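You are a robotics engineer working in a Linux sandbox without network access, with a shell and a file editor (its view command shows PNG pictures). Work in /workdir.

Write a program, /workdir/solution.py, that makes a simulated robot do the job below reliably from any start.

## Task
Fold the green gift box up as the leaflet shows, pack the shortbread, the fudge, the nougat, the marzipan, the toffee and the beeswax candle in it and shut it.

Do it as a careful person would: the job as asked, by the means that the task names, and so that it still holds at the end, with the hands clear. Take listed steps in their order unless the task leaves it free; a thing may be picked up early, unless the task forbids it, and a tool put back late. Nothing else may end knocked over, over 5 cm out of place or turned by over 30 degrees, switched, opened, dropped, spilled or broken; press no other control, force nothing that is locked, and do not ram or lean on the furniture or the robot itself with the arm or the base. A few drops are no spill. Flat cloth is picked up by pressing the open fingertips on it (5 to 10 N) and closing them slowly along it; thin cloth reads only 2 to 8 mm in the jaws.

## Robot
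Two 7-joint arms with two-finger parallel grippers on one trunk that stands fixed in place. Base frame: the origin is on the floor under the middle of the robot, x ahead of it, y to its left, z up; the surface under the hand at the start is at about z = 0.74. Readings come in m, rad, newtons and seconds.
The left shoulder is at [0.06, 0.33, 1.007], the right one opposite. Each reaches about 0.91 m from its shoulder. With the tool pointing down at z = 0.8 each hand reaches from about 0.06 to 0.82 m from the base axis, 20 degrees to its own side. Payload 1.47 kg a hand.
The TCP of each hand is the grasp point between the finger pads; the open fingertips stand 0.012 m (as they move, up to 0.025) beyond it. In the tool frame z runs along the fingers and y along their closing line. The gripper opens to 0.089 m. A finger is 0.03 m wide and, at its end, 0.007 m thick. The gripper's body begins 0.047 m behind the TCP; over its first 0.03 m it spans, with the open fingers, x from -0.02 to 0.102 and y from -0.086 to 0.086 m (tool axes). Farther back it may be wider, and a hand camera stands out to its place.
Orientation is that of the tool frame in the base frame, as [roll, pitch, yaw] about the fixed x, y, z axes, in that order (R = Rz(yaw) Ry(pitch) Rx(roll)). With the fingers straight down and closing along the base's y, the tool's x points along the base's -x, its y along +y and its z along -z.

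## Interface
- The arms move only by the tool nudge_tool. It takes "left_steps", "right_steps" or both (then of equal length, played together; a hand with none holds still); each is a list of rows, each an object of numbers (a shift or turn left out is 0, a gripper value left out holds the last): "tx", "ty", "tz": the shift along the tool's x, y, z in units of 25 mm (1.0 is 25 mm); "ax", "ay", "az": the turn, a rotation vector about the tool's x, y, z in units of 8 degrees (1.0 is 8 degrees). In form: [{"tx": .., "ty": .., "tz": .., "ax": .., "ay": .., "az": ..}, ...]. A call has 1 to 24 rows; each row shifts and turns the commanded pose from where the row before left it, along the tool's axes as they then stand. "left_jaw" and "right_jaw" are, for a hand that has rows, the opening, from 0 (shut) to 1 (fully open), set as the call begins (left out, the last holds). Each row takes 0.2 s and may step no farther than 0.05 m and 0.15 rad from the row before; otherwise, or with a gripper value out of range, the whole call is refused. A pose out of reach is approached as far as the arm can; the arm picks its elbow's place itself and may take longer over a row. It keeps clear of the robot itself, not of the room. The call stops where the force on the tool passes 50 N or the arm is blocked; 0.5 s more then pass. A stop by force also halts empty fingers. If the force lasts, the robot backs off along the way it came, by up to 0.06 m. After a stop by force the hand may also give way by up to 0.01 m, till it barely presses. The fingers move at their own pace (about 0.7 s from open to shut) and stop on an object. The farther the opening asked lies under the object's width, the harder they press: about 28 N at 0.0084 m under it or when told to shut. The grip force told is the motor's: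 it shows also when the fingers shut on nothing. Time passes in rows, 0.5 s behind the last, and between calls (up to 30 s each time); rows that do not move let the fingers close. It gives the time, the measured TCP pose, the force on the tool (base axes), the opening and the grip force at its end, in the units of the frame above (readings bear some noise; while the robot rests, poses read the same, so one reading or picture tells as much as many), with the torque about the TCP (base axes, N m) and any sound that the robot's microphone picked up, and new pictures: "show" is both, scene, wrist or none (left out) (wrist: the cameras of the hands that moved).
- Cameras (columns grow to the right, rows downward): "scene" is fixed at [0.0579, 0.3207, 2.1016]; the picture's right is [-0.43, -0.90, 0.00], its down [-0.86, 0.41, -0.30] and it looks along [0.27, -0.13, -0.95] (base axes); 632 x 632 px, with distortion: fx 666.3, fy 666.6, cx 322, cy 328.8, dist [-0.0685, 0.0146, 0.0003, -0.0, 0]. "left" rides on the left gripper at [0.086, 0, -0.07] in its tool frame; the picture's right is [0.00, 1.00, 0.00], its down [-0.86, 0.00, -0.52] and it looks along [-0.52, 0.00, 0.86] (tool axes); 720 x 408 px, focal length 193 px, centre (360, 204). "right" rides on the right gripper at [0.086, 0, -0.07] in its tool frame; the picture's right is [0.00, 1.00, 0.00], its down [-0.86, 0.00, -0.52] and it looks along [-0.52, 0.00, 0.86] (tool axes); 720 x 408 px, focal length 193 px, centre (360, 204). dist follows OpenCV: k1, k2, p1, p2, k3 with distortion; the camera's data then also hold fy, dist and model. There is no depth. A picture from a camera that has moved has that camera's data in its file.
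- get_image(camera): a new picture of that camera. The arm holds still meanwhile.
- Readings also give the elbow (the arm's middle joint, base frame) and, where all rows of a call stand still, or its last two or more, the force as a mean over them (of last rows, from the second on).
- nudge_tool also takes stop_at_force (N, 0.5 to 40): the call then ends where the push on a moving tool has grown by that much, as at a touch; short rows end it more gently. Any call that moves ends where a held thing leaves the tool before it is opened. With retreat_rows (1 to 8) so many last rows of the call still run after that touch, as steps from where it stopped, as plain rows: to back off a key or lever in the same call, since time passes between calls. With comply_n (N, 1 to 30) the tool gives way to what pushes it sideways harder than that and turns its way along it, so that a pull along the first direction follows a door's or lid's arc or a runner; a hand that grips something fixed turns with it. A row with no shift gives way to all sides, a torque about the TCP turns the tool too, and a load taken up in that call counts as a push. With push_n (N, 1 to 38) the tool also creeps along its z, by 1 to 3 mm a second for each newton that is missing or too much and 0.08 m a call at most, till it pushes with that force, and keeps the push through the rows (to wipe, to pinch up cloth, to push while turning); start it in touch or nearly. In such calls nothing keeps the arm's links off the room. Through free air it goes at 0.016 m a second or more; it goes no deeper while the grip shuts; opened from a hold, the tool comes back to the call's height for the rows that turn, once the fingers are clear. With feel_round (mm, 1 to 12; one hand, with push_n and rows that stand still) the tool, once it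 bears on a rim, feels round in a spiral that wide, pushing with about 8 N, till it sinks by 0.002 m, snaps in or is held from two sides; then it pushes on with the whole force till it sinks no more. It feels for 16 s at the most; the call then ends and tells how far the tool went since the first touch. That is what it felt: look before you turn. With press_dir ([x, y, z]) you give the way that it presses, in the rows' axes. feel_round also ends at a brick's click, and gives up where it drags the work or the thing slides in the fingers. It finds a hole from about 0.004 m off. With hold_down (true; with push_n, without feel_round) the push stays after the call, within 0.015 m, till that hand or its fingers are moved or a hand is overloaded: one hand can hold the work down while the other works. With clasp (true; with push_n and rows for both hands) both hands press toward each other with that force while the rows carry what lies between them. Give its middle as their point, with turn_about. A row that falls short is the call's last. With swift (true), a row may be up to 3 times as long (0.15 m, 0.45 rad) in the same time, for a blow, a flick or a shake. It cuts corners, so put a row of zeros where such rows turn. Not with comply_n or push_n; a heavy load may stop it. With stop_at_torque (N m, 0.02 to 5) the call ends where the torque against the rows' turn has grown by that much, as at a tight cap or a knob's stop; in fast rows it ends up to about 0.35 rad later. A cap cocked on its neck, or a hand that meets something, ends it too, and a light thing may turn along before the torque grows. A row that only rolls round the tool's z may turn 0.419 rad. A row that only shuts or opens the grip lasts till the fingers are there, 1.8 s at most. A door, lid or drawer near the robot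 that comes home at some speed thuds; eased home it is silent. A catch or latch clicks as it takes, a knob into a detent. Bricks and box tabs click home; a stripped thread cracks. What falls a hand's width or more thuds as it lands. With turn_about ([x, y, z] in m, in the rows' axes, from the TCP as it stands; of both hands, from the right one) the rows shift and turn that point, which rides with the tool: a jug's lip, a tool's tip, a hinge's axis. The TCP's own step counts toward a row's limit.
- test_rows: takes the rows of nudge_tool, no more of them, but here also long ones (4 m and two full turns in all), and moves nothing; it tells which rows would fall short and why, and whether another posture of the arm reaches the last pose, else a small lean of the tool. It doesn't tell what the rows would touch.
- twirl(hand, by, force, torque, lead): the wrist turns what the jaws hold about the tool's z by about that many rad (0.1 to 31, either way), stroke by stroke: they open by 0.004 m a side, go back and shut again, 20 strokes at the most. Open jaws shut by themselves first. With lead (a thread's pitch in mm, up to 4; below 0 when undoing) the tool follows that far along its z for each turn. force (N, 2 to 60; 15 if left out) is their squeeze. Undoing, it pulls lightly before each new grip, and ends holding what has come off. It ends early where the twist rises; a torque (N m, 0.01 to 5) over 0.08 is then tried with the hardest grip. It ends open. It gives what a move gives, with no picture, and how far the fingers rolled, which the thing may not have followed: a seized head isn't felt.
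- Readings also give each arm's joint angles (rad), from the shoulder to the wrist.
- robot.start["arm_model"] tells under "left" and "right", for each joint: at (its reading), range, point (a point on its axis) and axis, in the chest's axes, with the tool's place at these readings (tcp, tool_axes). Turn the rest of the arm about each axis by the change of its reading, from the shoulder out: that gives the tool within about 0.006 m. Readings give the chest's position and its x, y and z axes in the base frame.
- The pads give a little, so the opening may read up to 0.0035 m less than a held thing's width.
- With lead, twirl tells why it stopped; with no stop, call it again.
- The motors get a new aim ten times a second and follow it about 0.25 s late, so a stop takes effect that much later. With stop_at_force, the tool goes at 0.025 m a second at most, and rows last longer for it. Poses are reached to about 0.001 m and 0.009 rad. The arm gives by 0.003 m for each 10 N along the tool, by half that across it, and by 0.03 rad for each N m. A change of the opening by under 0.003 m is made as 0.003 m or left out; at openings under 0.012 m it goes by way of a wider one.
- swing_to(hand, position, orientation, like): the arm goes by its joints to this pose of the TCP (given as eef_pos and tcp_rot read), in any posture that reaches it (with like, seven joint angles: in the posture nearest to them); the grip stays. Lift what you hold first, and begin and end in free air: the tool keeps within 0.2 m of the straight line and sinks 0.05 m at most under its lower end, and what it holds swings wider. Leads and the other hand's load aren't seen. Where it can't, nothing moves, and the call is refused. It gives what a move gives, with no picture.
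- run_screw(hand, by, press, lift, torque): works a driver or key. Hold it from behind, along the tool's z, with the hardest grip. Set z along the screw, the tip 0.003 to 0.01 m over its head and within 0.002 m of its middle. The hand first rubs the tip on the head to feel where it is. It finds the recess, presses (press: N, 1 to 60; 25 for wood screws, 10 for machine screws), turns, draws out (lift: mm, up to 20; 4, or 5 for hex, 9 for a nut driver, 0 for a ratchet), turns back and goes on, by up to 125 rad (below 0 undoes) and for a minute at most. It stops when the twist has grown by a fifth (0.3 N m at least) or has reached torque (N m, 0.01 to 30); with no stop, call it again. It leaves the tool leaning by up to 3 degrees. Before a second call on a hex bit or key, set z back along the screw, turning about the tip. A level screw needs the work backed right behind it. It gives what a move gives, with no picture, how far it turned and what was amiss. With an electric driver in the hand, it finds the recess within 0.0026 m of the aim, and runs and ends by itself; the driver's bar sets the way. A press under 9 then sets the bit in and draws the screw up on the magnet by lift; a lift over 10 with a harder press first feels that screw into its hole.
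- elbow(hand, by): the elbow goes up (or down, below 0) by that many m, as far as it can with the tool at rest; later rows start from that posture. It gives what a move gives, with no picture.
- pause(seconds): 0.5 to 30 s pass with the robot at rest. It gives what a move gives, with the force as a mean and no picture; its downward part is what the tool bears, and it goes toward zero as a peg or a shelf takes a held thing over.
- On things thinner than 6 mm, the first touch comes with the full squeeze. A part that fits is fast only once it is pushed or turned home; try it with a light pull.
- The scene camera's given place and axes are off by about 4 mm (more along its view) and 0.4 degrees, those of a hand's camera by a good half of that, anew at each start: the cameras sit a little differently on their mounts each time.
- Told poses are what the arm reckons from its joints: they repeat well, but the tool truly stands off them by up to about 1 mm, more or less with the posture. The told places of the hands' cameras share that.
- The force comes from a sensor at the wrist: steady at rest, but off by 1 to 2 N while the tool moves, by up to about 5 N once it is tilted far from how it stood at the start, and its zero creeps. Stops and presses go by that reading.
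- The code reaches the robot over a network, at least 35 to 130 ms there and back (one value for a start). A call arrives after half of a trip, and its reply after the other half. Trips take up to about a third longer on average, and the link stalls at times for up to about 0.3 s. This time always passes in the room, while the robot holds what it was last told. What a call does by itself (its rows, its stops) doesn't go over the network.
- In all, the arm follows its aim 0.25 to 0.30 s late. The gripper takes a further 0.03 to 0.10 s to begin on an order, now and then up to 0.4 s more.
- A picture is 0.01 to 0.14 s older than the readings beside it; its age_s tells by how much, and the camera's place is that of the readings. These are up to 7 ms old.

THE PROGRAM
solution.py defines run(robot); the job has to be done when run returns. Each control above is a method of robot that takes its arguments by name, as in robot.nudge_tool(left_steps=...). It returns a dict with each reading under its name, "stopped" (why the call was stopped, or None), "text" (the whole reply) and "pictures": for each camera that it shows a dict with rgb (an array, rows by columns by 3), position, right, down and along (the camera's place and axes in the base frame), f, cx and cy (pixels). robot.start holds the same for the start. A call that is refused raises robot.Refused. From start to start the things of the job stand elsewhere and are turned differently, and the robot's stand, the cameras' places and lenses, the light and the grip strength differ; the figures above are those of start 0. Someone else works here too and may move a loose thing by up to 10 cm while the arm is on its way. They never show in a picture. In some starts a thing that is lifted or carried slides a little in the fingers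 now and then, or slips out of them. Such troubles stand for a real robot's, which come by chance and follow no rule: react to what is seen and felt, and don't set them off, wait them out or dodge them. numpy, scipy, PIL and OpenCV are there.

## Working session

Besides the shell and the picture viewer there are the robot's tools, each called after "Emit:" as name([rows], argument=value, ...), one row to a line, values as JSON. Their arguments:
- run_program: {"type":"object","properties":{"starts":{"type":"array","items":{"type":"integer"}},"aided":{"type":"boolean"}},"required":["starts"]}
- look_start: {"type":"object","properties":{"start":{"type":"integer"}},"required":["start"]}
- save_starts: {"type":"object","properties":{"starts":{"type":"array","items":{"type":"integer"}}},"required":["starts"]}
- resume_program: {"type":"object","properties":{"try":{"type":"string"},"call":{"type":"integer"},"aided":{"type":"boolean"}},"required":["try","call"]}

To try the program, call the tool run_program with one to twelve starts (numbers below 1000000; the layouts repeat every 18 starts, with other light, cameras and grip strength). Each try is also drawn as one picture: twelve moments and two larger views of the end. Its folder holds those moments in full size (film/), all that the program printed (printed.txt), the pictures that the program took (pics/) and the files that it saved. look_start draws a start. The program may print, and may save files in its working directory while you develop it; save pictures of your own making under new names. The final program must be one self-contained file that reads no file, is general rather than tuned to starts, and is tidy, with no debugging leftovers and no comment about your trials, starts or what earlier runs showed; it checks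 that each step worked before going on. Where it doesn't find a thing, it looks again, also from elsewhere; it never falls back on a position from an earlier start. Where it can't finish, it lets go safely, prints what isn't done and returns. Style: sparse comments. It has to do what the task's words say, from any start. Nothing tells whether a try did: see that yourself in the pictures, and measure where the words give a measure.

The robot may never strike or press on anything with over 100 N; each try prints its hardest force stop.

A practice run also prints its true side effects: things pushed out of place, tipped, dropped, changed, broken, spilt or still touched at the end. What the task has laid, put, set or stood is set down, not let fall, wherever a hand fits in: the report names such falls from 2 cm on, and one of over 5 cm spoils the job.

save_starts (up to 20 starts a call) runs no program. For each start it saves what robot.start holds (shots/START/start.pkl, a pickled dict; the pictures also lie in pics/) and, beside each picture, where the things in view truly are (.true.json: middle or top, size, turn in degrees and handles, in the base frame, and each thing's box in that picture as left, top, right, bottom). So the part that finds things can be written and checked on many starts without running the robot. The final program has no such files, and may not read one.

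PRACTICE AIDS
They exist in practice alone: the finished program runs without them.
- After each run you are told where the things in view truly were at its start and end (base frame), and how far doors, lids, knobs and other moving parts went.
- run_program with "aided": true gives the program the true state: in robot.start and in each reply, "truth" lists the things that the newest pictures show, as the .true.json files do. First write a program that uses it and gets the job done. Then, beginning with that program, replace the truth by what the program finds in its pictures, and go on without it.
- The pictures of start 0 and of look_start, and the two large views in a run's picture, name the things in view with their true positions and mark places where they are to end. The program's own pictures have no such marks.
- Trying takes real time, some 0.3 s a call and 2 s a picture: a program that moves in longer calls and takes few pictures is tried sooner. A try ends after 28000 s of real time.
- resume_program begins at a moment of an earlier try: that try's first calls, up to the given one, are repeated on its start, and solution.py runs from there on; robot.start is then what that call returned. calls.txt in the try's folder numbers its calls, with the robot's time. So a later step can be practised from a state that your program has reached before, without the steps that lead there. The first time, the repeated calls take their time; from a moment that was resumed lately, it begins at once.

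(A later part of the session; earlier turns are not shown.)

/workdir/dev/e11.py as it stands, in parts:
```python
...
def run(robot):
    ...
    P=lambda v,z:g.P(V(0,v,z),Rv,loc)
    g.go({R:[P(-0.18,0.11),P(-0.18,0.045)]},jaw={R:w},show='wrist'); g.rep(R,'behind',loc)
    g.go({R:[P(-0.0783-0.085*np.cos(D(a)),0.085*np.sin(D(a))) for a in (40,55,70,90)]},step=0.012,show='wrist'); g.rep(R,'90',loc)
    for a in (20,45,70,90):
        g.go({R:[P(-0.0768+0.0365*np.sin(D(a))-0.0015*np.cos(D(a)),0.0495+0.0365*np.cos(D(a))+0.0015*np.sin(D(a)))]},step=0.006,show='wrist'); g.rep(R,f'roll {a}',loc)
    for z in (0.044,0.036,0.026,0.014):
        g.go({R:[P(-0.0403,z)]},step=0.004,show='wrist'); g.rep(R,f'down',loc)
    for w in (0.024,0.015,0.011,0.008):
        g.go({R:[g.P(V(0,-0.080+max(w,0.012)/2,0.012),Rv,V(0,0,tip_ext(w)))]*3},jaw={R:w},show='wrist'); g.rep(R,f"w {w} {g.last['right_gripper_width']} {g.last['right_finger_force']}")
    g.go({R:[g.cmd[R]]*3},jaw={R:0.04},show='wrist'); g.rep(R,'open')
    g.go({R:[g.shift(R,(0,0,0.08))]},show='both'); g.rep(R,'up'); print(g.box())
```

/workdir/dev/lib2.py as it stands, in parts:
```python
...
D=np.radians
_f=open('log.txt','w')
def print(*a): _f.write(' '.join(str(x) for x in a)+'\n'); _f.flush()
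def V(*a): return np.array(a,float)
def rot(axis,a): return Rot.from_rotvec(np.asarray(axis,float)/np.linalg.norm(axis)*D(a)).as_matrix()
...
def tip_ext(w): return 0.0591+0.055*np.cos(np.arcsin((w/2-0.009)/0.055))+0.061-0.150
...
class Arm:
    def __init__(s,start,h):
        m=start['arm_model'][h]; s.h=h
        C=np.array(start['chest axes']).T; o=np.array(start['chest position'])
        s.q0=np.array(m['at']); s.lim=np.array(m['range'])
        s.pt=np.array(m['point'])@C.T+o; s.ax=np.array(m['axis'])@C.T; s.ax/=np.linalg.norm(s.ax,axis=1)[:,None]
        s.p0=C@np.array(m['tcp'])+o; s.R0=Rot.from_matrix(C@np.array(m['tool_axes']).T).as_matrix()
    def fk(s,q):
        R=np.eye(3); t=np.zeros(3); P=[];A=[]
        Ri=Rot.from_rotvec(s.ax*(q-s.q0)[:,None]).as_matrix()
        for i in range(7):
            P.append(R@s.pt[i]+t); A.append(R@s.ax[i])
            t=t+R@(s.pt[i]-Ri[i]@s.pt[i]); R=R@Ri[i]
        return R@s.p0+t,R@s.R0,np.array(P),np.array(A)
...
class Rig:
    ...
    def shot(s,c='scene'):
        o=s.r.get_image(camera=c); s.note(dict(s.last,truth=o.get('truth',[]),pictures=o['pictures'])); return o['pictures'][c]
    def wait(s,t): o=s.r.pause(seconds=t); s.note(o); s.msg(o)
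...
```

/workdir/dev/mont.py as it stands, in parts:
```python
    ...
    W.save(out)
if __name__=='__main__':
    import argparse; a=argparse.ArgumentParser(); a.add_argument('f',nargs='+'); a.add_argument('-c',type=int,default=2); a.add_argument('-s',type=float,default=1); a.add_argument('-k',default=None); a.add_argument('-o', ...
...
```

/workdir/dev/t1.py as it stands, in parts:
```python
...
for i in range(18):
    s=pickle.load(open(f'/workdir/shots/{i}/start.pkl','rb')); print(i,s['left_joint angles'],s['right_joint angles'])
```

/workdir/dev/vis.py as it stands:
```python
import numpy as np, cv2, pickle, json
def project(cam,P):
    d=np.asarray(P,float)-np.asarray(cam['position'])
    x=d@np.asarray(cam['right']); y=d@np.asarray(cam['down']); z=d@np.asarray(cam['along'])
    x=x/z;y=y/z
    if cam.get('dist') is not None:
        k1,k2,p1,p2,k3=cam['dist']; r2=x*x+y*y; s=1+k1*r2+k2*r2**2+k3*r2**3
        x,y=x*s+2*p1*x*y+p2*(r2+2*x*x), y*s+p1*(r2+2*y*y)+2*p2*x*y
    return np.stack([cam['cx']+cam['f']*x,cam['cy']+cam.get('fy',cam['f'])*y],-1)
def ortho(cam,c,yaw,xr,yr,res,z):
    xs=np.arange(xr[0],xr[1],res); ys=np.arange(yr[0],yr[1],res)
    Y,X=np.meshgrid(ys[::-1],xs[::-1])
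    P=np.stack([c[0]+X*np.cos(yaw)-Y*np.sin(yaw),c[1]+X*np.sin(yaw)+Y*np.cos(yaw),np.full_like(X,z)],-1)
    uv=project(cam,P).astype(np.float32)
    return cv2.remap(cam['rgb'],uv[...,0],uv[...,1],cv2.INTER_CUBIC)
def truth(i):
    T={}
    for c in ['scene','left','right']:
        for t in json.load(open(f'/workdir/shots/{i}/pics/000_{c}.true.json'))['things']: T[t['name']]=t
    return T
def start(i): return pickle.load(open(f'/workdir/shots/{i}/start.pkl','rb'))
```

View /workdir/pics/m.png

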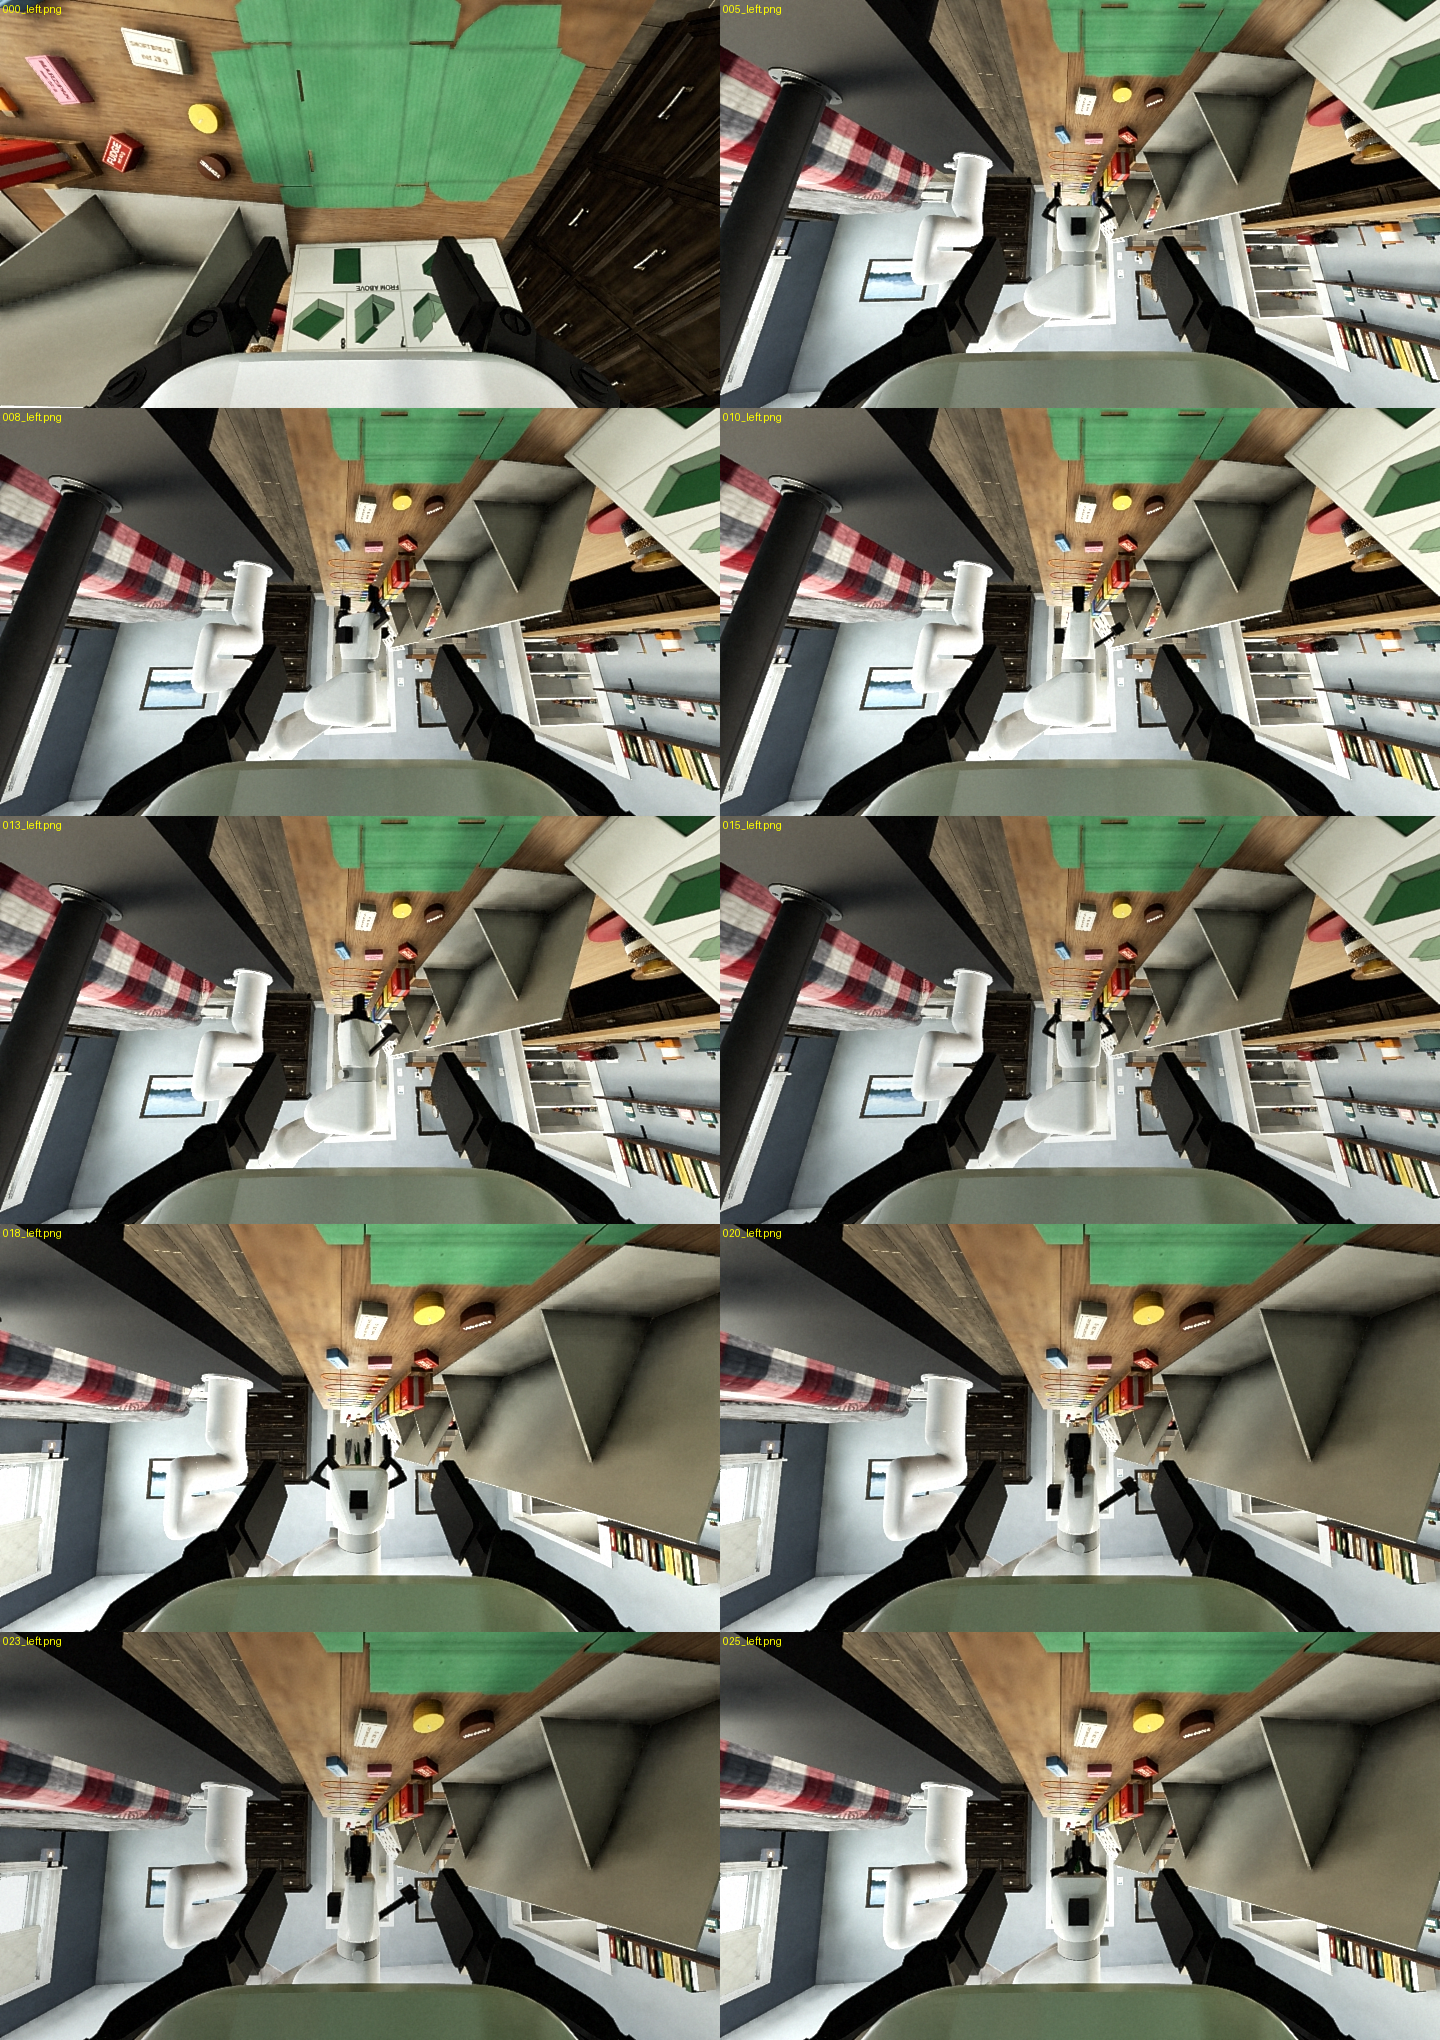

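View /workdir/start0/pics/000_scene.png

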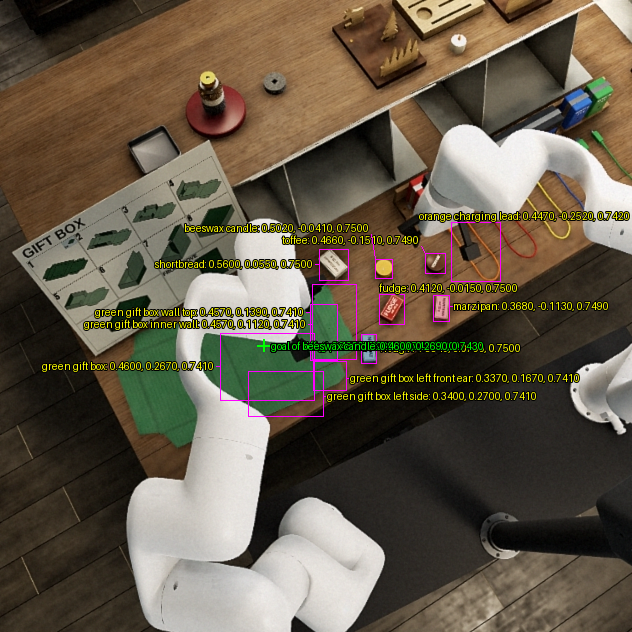

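```bash
cd /workdir && cat > dev/ov.py <<'E'
import sys; sys.path.insert(0,'dev')
import os; os.chdir('/workdir')
import numpy as np, cv2, pickle
from vis import *
src=open('dev/lib2.py').read().replace("_f=open('log.txt','w')","").replace("def print(*a): _f.write(' '.join(str(x) for x in a)+'\\n'); _f.flush()","")
exec(src)
def caps(A,q):
    p,R,P,X=A.fk(np.array(q))
    n=lambda v:v/np.linalg.norm(v)
    sh=P[1]; el=P[3]; wr=P[5]; fl=P[6]
    return p,R,P,X
if __name__=='__main__':
    s=start(16); A=Arm(s,'right'); p,R,P,X=A.fk(np.array(s['right_joint angles']))
    print(P,X,p,R,sep='\n')
    p,R,P,X=A.fk(np.zeros(7)); print(P,X,p,R,sep='\n')
    A=Arm(s,'left'); p,R,P,X=A.fk(np.zeros(7)); print(P,X,p,R,sep='\n')
    for i in range(18):
        s=start(i); print(i,np.round(s['chest position'],3),np.round(Arm(s,'left').pt[1],3),np.round(Arm(s,'right').pt[1],3),np.round(Arm(s,'left').ax[0],3))
E
python dev/ov.py
```

```text
[[ 0.0597 -0.3299  1.007 ]
 [ 0.0597 -0.3299  1.007 ]
 [ 0.0681 -0.5011  1.2447]
 [ 0.1152 -0.4815  1.2571]
 [ 0.4138 -0.2968  1.2556]
 [ 0.4138 -0.2968  1.2556]
 [ 0.4732 -0.2491  1.1587]]
[[ 0.      0.      1.    ]
 [-0.9988 -0.049   0.    ]
 [ 0.0287 -0.5844  0.811 ]
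 [-0.4425  0.7201  0.5346]
 [ 0.7668  0.6128 -0.1908]
 [-0.6241  0.7814  0.0018]
 [ 0.0004  0.0027 -1.    ]]
[ 0.4733 -0.2487  1.0089]
[[-1.      0.0016  0.0004]
 [ 0.0016  1.      0.0027]
 [-0.0004  0.0027 -1.    ]]
[[ 0.0597 -0.3299  1.007 ]
 [ 0.0597 -0.3299  1.007 ]
 [ 0.0597 -0.3299  1.3   ]
 [ 0.1122 -0.33    1.3   ]
 [ 0.0347 -0.3299  1.6424]
 [ 0.0347 -0.3299  1.6424]
 [-0.0414 -0.3299  1.7394]]
[[ 0.      0.      1.    ]
 [ 0.0002  1.      0.    ]
 [ 0.      0.      1.    ]
 [ 0.0002  1.      0.    ]
 [-0.0001 -0.      1.    ]
 [ 0.0002  1.     -0.    ]
 [-0.0002  0.0001  1.    ]]
[-0.0414 -0.3299  1.8892]
[[-1.     -0.0002 -0.0002]
 [ 0.0002 -1.      0.0001]
 [-0.0002  0.0001  1.    ]]
[[ 0.0599  0.3301  1.007 ]
 [ 0.0599  0.3301  1.007 ]
 [ 0.0599  0.3301  1.3   ]
 [ 0.1124  0.3301  1.3   ]
 [ 0.0349  0.3301  1.6425]
 [ 0.0349  0.3301  1.6425]
 [-0.0412  0.3302  1.7394]]
[[ 0.      0.     -1.    ]
 [ 0.0003  1.      0.    ]
 [-0.     -0.     -1.    ]
 [ 0.0002  1.     -0.0001]
 [ 0.0001 -0.0001 -1.    ]
 [ 0.0003  1.     -0.    ]
 [-0.     -0.0001 -1.    ]]
[-0.0413  0.3302  1.8892]
[[-1.     -0.0003  0.    ]
 [ 0.0003 -1.      0.0001]
 [ 0.      0.0001  1.    ]]
0 [ 0.    -0.     1.007] [0.06  0.33  1.007] [ 0.06  -0.33   1.007] [ 0.  0. -1.]
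1 [-0.    -0.     1.007] [0.06  0.33  1.007] [ 0.06  -0.33   1.007] [ 0.  0. -1.]
2 [-0.    -0.     1.007] [0.06  0.33  1.007] [ 0.06  -0.33   1.007] [ 0.  0. -1.]
3 [-0.    -0.     1.007] [0.06  0.33  1.007] [ 0.06  -0.33   1.007] [ 0.  0. -1.]
4 [ 0.    -0.     1.007] [0.06  0.33  1.007] [ 0.06  -0.33   1.007] [ 0.  0. -1.]
5 [-0.    -0.     1.007] [0.06  0.33  1.007] [ 0.06  -0.33   1.007] [ 0.  0. -1.]
6 [ 0.    -0.     1.007] [0.06  0.33  1.007] [ 0.06  -0.33   1.007] [ 0.  0. -1.]
7 [0.    0.    1.007] [0.06  0.33  1.007] [ 0.06  -0.33   1.007] [ 0.  0. -1.]
8 [-0.    -0.     1.007] [0.06  0.33  1.007] [ 0.06  -0.33   1.007] [ 0.  0. -1.]
9 [-0.    -0.     1.007] [0.06  0.33  1.007] [ 0.06  -0.33   1.007] [ 0.  0. -1.]
10 [ 0.    -0.     1.007] [0.06  0.33  1.007] [ 0.06  -0.33   1.007] [ 0.  0. -1.]
11 [ 0.    -0.     1.007] [0.06  0.33  1.007] [ 0.06  -0.33   1.007] [ 0.  0. -1.]
12 [ 0.    -0.     1.007] [0.06  0.33  1.007] [ 0.06  -0.33   1.007] [ 0.  0. -1.]
13 [ 0.    -0.     1.007] [0.06  0.33  1.007] [ 0.06  -0.33   1.007] [ 0.  0. -1.]
14 [-0.    -0.     1.007] [0.06  0.33  1.007] [ 0.06  -0.33   1.007] [ 0.  0. -1.]
15 [-0.    -0.     1.007] [0.06  0.33  1.007] [ 0.06  -0.33   1.007] [ 0.  0. -1.]
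16 [-0.     0.     1.007] [0.06  0.33  1.007] [ 0.06  -0.33   1.007] [ 0.  0. -1.]
17 [0.    0.    1.007] [0.06  0.33  1.007] [ 0.06  -0.33   1.007] [ 0.  0. -1.]
```

```bash
cd /workdir && cat > dev/ov.py <<'E'
import sys; sys.path.insert(0,'dev')
import os; os.chdir('/workdir')
import numpy as np, cv2, pickle
from vis import *
src=open('dev/lib2.py').read().replace("_f=open('log.txt','w')","").replace("def print(*a): _f.write(' '.join(str(x) for x in a)+'\\n'); _f.flush()","")
exec(src)
def caps(A,q,w):
    p,R,P,X=A.fk(np.array(q))
    n=lambda v:v/np.linalg.norm(v)
    sh,el,wr,fl=P[1],P[3],P[5],P[6]
    up=n(P[2]-sh); s=np.sign(X[2]@up); fa=X[4]*s; z=R[:,2]
    C=[(sh-V(0,0,0.267),sh,0.058),(sh-0.01*X[1],sh+0.075*X[1],0.055),(sh+0.07*X[1],sh+0.07*X[1]+0.13*up,0.05),(sh+0.07*X[1]+0.13*up,sh+0.16*up,0.05),(sh+0.16*up,el,0.055),
       (el-0.075*X[3],el+0.01*X[3],0.05),(el-0.07*X[3],wr-0.23*fa-0.05*X[3],0.048),(wr-0.23*fa,wr-0.11*fa,0.047),
       (wr-0.11*fa,wr-0.07*fa+0.05*X[5],0.04),(wr-0.07*fa+0.05*X[5],wr+0.055*X[5],0.035),(wr+0.055*X[5],wr,0.043),(wr,fl-0.097*z,0.045),(fl-0.115*z,fl-0.02*z,0.042)]
    T=lambda x,y,zz:p+R@V(x,y,zz)
    e=tip_ext(w)
    for sg in(-1,1):
        C+=[(T(0,sg*0.018,-0.125),T(0,sg*0.028,-0.075),0.034),(T(0,sg*0.035,-0.075),T(0,sg*(w/2+0.032),e-0.075),0.012),(T(0,sg*(w/2+0.032),e-0.075),T(0,sg*(w/2+0.01),e-0.04),0.012)]
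        for sx in (-1,1): C+=[(T(sx*0.009,sg*(w/2+0.006),e-0.04),T(sx*0.009,sg*(w/2+0.006),e-0.006),0.006)]
    C+=[(T(0.03,0,-0.115),T(0.09,0,-0.075),0.01),(T(0.09,0,-0.075),T(0.09,0,-0.075),0.02),(T(-0.035,0,-0.10),T(-0.035,0,-0.075),0.02)]
    return C
def draw(cam,C,S=2,img=None):
    img=cv2.resize(cam['rgb'],None,fx=S,fy=S,interpolation=cv2.INTER_CUBIC) if img is None else img
    u=np.random.RandomState(0).randn(600,3); u/=np.linalg.norm(u,axis=1)[:,None]
    for k,(a,b,r) in enumerate(C):
        pts=np.r_[a+r*u,b+r*u]
        if ((pts-cam['position'])@np.array(cam['along'])).min()<0.06: continue
        uv=(project(cam,pts)+0.5)*S-0.5
        if np.abs(uv).max()>3000: continue
        cv2.polylines(img,[cv2.convexHull(uv.astype(np.int32))],True,[(255,0,0),(0,0,255),(255,0,255)][k%3],1)
    return img
if __name__=='__main__':
    s=start(16); A={h:Arm(s,h) for h in('left','right')}
    W=pickle.load(open('runs/017_start16/views.pkl','rb')); ims=[];sc=[]
    for cam,o,c in W:
        C=caps(A['right'],o['right_joint angles'],o['right_gripper_width'])
        if c=='scene': sc.append(draw(cam,C+caps(A['left'],o['left_joint angles'],o['left_gripper_width']),1.5))
        else: ims.append(draw(cam,C,3)[360:1100,500:1400])
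    cv2.imwrite('pics/m.png',np.vstack([np.hstack([ims[0],ims[2]]),np.hstack([ims[6],ims[8]])])[...,::-1])
    for i in (0,3,7,11):
        s=start(i); sc.append(draw(s['pictures']['scene'],sum([caps(Arm(s,h),s[h+'_joint angles'],0.088) for h in('left','right')],[]),1.5))
    sc=[cv2.resize(x,(900,900)) for x in sc]
    cv2.imwrite('pics/m2.png',np.vstack([np.hstack([sc[0],sc[2]]),np.hstack([sc[3],sc[4]])])[...,::-1])
E
python dev/ov.py
```

```text
(no output)
```

View /workdir/pics/m.png

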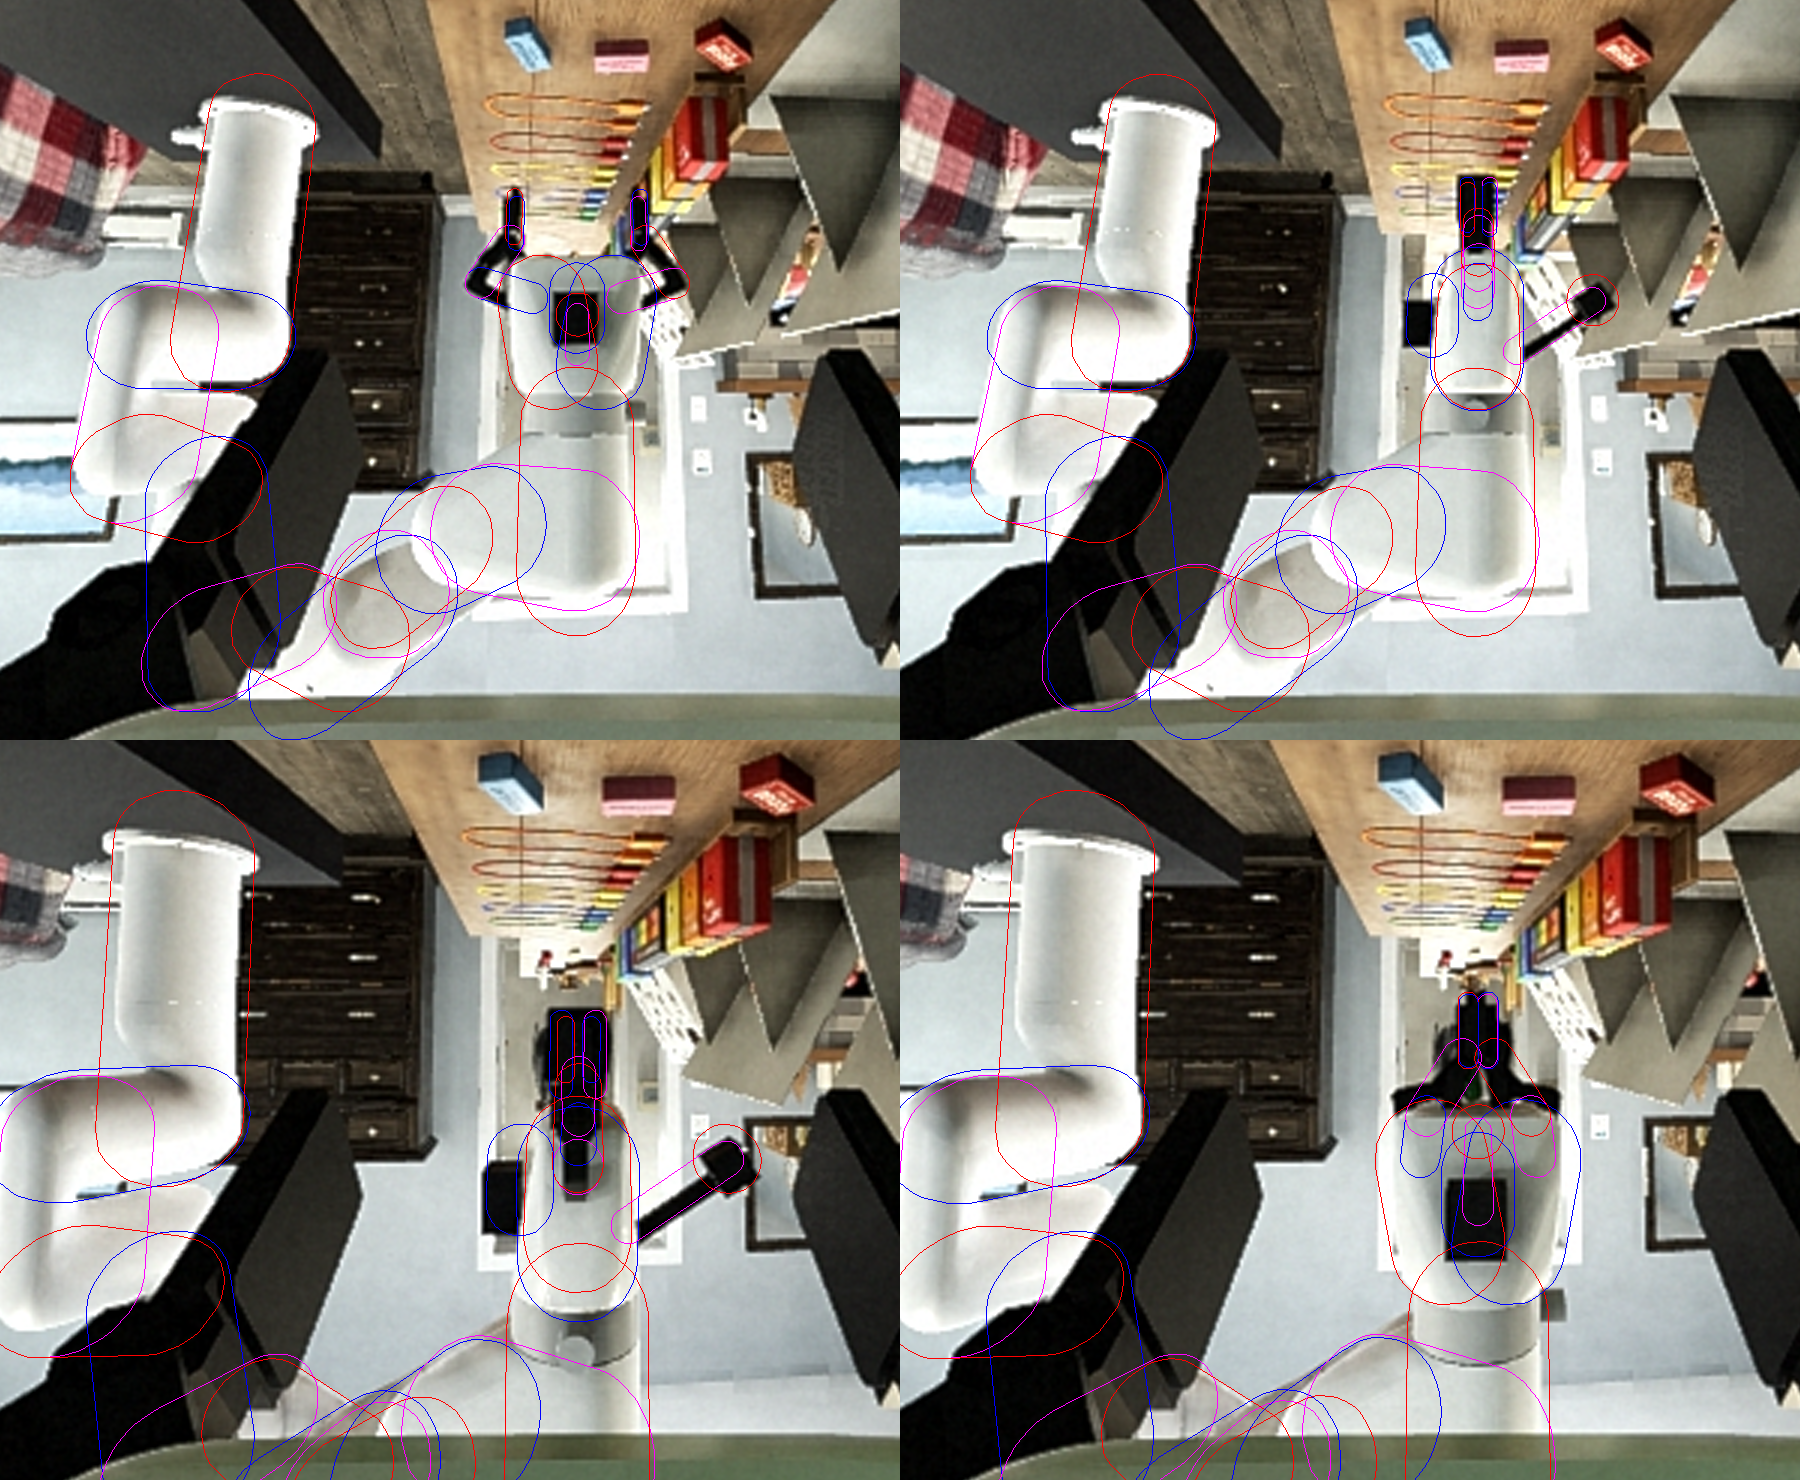

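View /workdir/pics/m2.png

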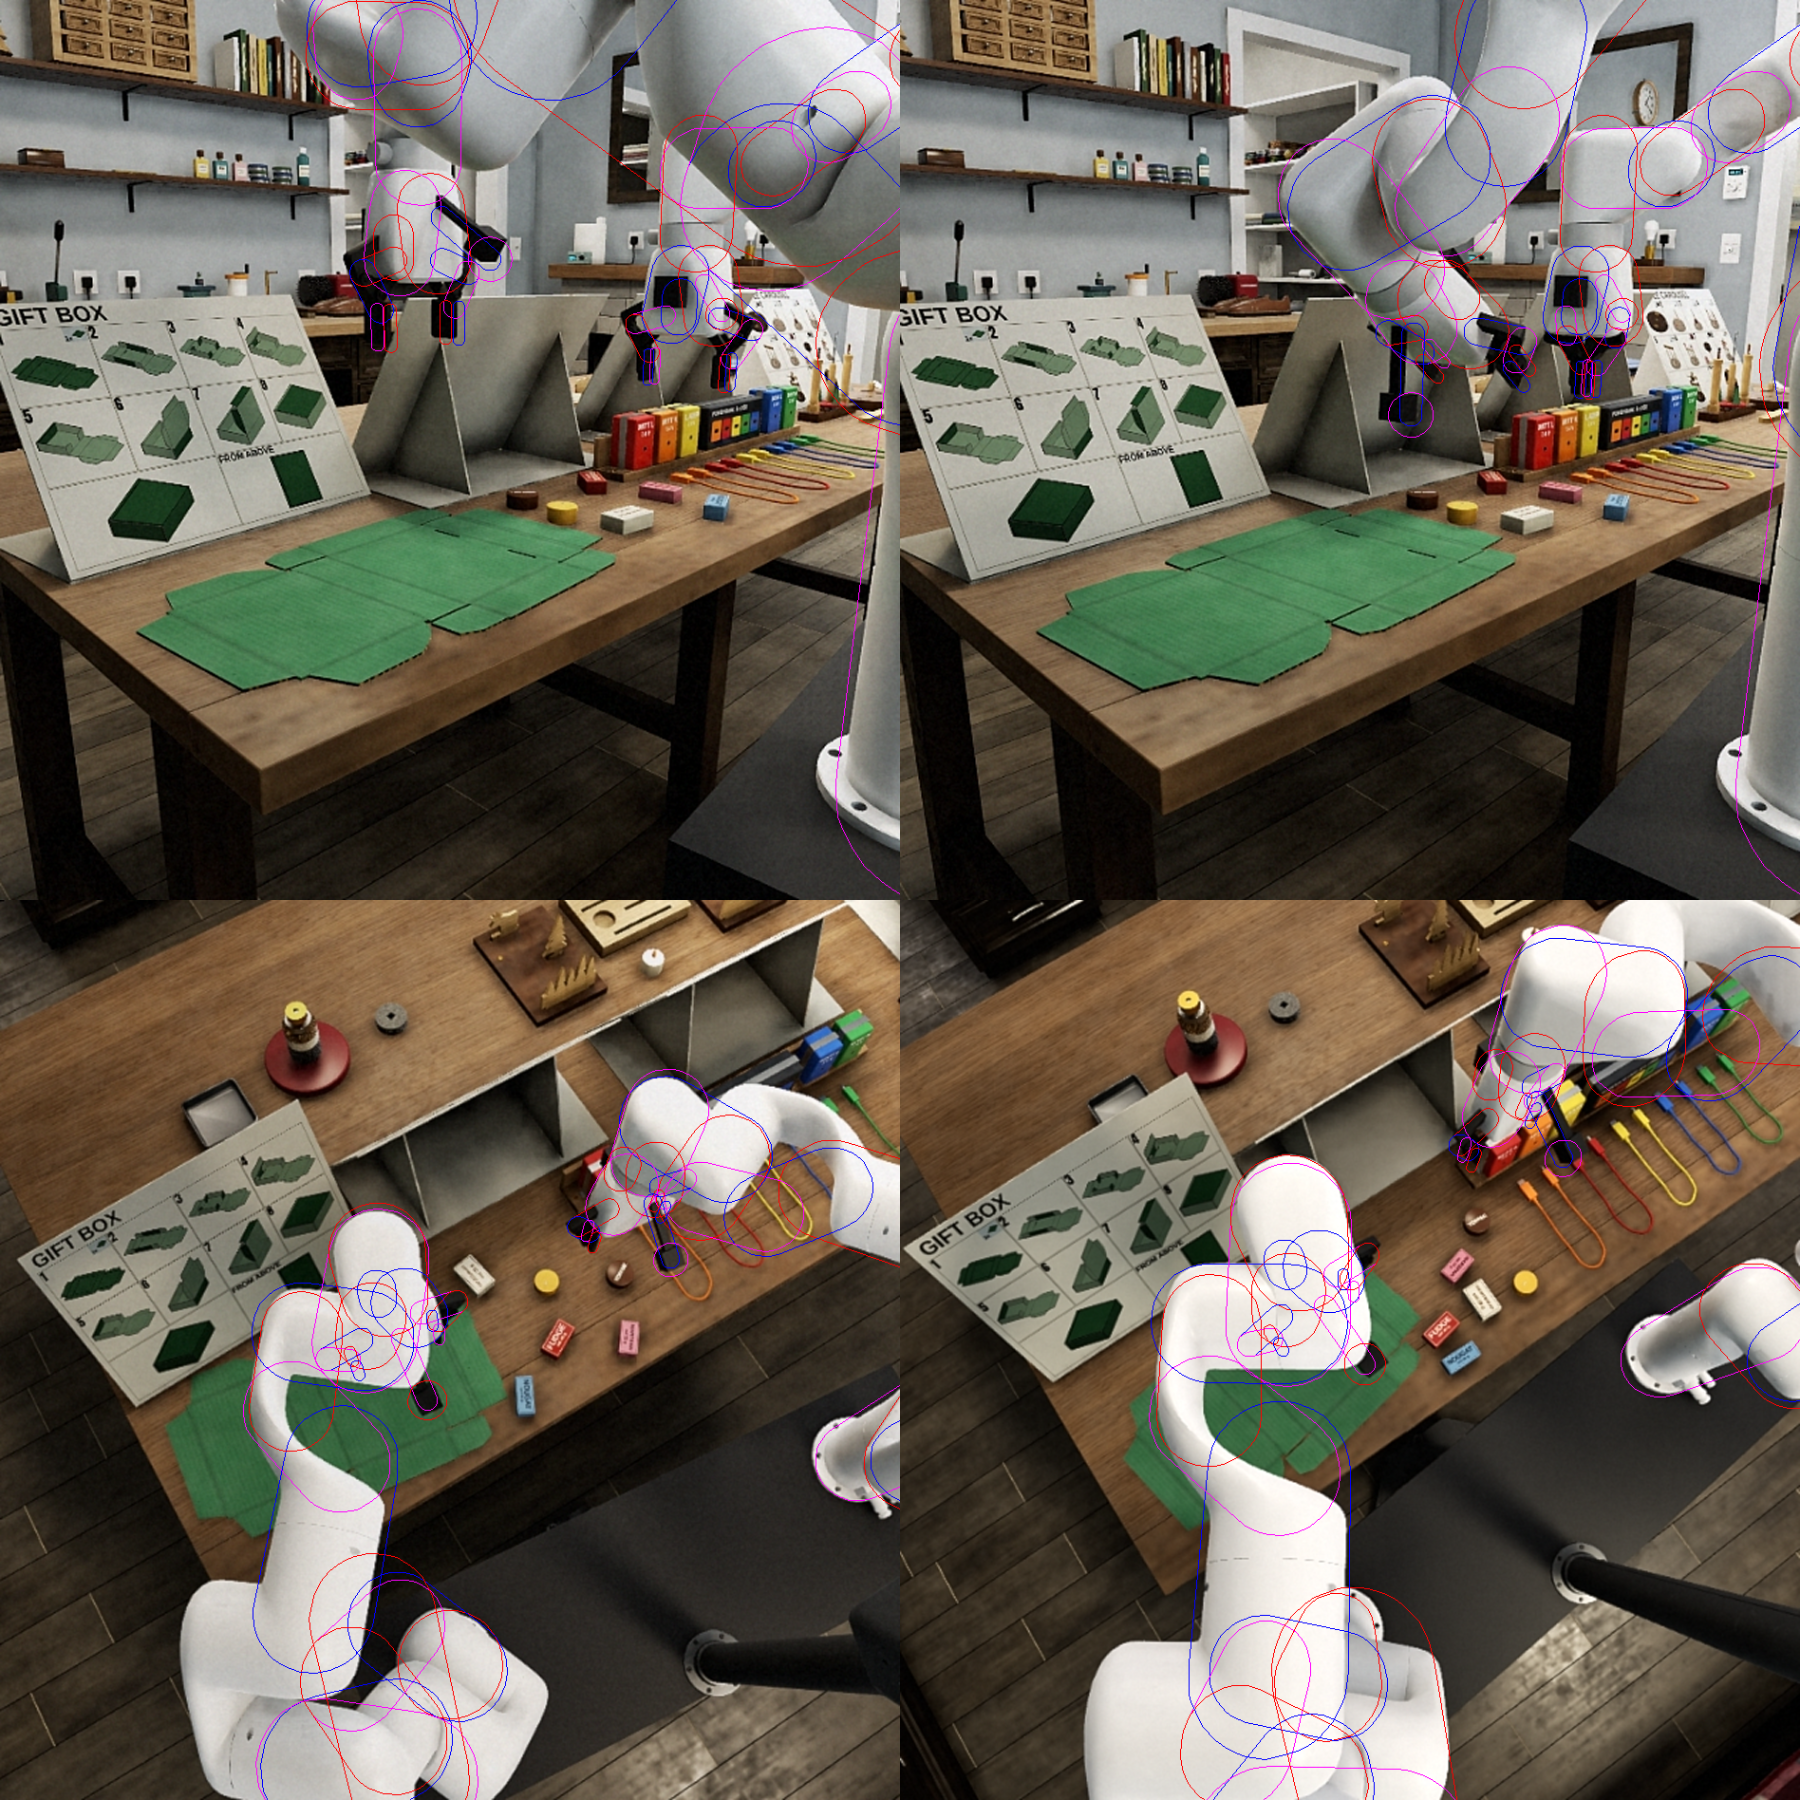

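```bash
cd /workdir && python - <<'E'
import sys; sys.path.insert(0,'dev')
from vis import *
import collections
names=collections.Counter()
for i in range(18):
    for n in truth(i): names[n]+=1
print(dict(names))
T=truth(16)
for n,t in T.items():
    if 'box' in n and ('lid' in n or n=='green gift box') or 'leaf' in n or n=='fudge': print(json.dumps(t))
E
head -c 1500 runs/016_start17/calls.txt; cat runs/016_start17/printed.txt | head -20
```

```text
{'green gift box': 18, 'shortbread': 18, 'green gift box inside': 18, 'fudge': 18, 'nougat': 18, 'marzipan': 18, 'toffee': 18, 'beeswax candle': 18, 'orange flat plug': 18, 'orange charging lead': 15, 'orange round plug': 14, 'green gift box inner wall': 7, 'green gift box left side': 11, 'red flat plug': 5, 'green gift box wall top': 12, 'green gift box left front ear': 9, 'green gift box left back ear': 4, 'green gift box back wall': 7, 'green gift box front wall': 16, 'green gift box right front ear': 7, 'green gift box right side': 9, 'brushroll leaflet': 3, 'red charging lead': 3, 'green gift box right back ear': 3, 'gift box leaflet': 1}
{"name": "green gift box", "centre": [0.551, 0.208, 0.741], "size": [0.193, 0.153, 0.003], "yaw": 0.0, "tilt": 0, "foot_top_z": [0.74, 0.743], "box": [533, 131, 677, 225]}
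{"name": "fudge", "centre": [0.589, -0.153, 0.75], "size": [0.056, 0.03, 0.02], "yaw": 135.0, "tilt": 0, "foot_top_z": [0.74, 0.76], "box": [390, 188, 423, 218]}
1 5.1 s swing_to
2 11.8 s swing_to
3 13.0 s nudge_tool
4 14.8 s nudge_tool
5 16.2 s nudge_tool
6 17.6 s nudge_tool
7 19.2 s nudge_tool
8 20.8 s nudge_tool
9 22.5 s nudge_tool
10 24.1 s nudge_tool
11 25.7 s nudge_tool
12 27.7 s nudge_tool
13 31.0 s nudge_tool
14 35.5 s pause
15 40.1 s pause
16 42.5 s nudge_tool
17 45.4 s nudge_tool
18 47.2 s nudge_tool
19 49.4 s nudge_tool
20 50.6 s nudge_tool
21 52.0 s nudge_tool
22 53.7 s nudge_tool
23 55.3 s nudge_tool
24 56.9 s nudge_tool
25 58.5 s nudge_tool
26 61.0 s nudge_tool
27 63.0 s nudge_tool
28 66.2 s nudge_tool
29 70.8 s pause
30 75.3 s pause
31 77.0 s nudge_tool
32 79.0 s nudge_tool
33 81.8 s nudge_tool
34 83.8 s nudge_tool
35 86.2 s nudge_tool
36 89.8 s nudge_tool
37 91.6 s nudge_tool
38 94.5 s nudge_tool
39 95.7 s nudge_tool
40 97.3 s nudge_tool
41 98.7 s nudge_tool
42 99.5 s nudge_tool
43 100.4 s nudge_tool
44 103.6 s nudge_tool
45 107.0 s nudge_tool
46 108.8 s nudge_tool
47 111.9 s nudge_tool
48 113.1 s nudge_tool
49 114.5 s nudge_tool
50 116.1 s nudge_tool
51 117.7 s nudge_tool
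52 119.4 s nudge_tool
53 121.0 s nudge_tool
54 122.6 s nudge_tool
55 124.1 s nudge_tool
56 126.0 s nudge_tool
57 128.9 s nudge_tool
58 130.1 s nudge_tool
59 131.3 s nudge_tool
60 132.7 s nudge_tool
61 133.9 s nudge_tool
62 135.0 s nudge_tool
63 136.0 s nudge_tool
64 137.2 s nudge_tool
65 138.4 s nudge_tool
66 139.8 s nudge_tool
67 141.1 s nudge_tool
68 142.3 s nudge_tool
69 143.5 s nudge_tool
70 145.1 s nudge_tool
71 146.2 s nudge_tool
```

```bash
cd /workdir && python - <<'E'
import sys; sys.path.insert(0,'dev')
from vis import *
for i in range(18):
    T=truth(i)
    for n in T:
        if 'leaflet' in n: print(i,json.dumps(T[n]))
ims=[]
for i in range(18):
    s=start(i); T=truth(i); b=T['green gift box']; c=b['centre']; yaw=np.radians(b['yaw'])
    row=[]
    for cam in ('scene','left'):
        im=ortho(s['pictures'][cam],c,yaw,(-0.2,0.32),(-0.38,0.38),0.0025,0.74).copy()
        for u in (0.2,0.25): 
            y=int((0.32-u)/0.0025); im[y,::4]=(255,0,0)
        row.append(im)
    im=np.vstack(row); cv2.putText(im,str(i),(5,20),0,0.7,(255,255,0),2); ims.append(im)
cv2.imwrite('pics/m.png',np.vstack([np.hstack(ims[k*6:k*6+6]) for k in range(3)])[...,::-1])
E
```

```text
3 {"name": "brushroll leaflet", "centre": [0.652, -0.2, 0.873], "size": [0.42, 0.193, 0.265], "yaw": 85.0, "tilt": 0, "foot_top_z": [0.74, 1.005], "box": [247, 201, 480, 363]}
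4 {"name": "brushroll leaflet", "centre": [0.645, -0.111, 0.873], "size": [0.42, 0.193, 0.265], "yaw": 87.0, "tilt": 0, "foot_top_z": [0.74, 1.005], "box": [202, 184, 571, 337]}
6 {"name": "brushroll leaflet", "centre": [0.722, -0.121, 0.873], "size": [0.42, 0.193, 0.265], "yaw": 85.0, "tilt": 0, "foot_top_z": [0.74, 1.005], "box": [244, 182, 720, 408]}
10 {"name": "gift box leaflet", "centre": [0.658, 0.259, 0.873], "size": [0.42, 0.193, 0.265], "yaw": -86.0, "tilt": 0, "foot_top_z": [0.74, 1.005], "box": [467, 210, 720, 378]}
```

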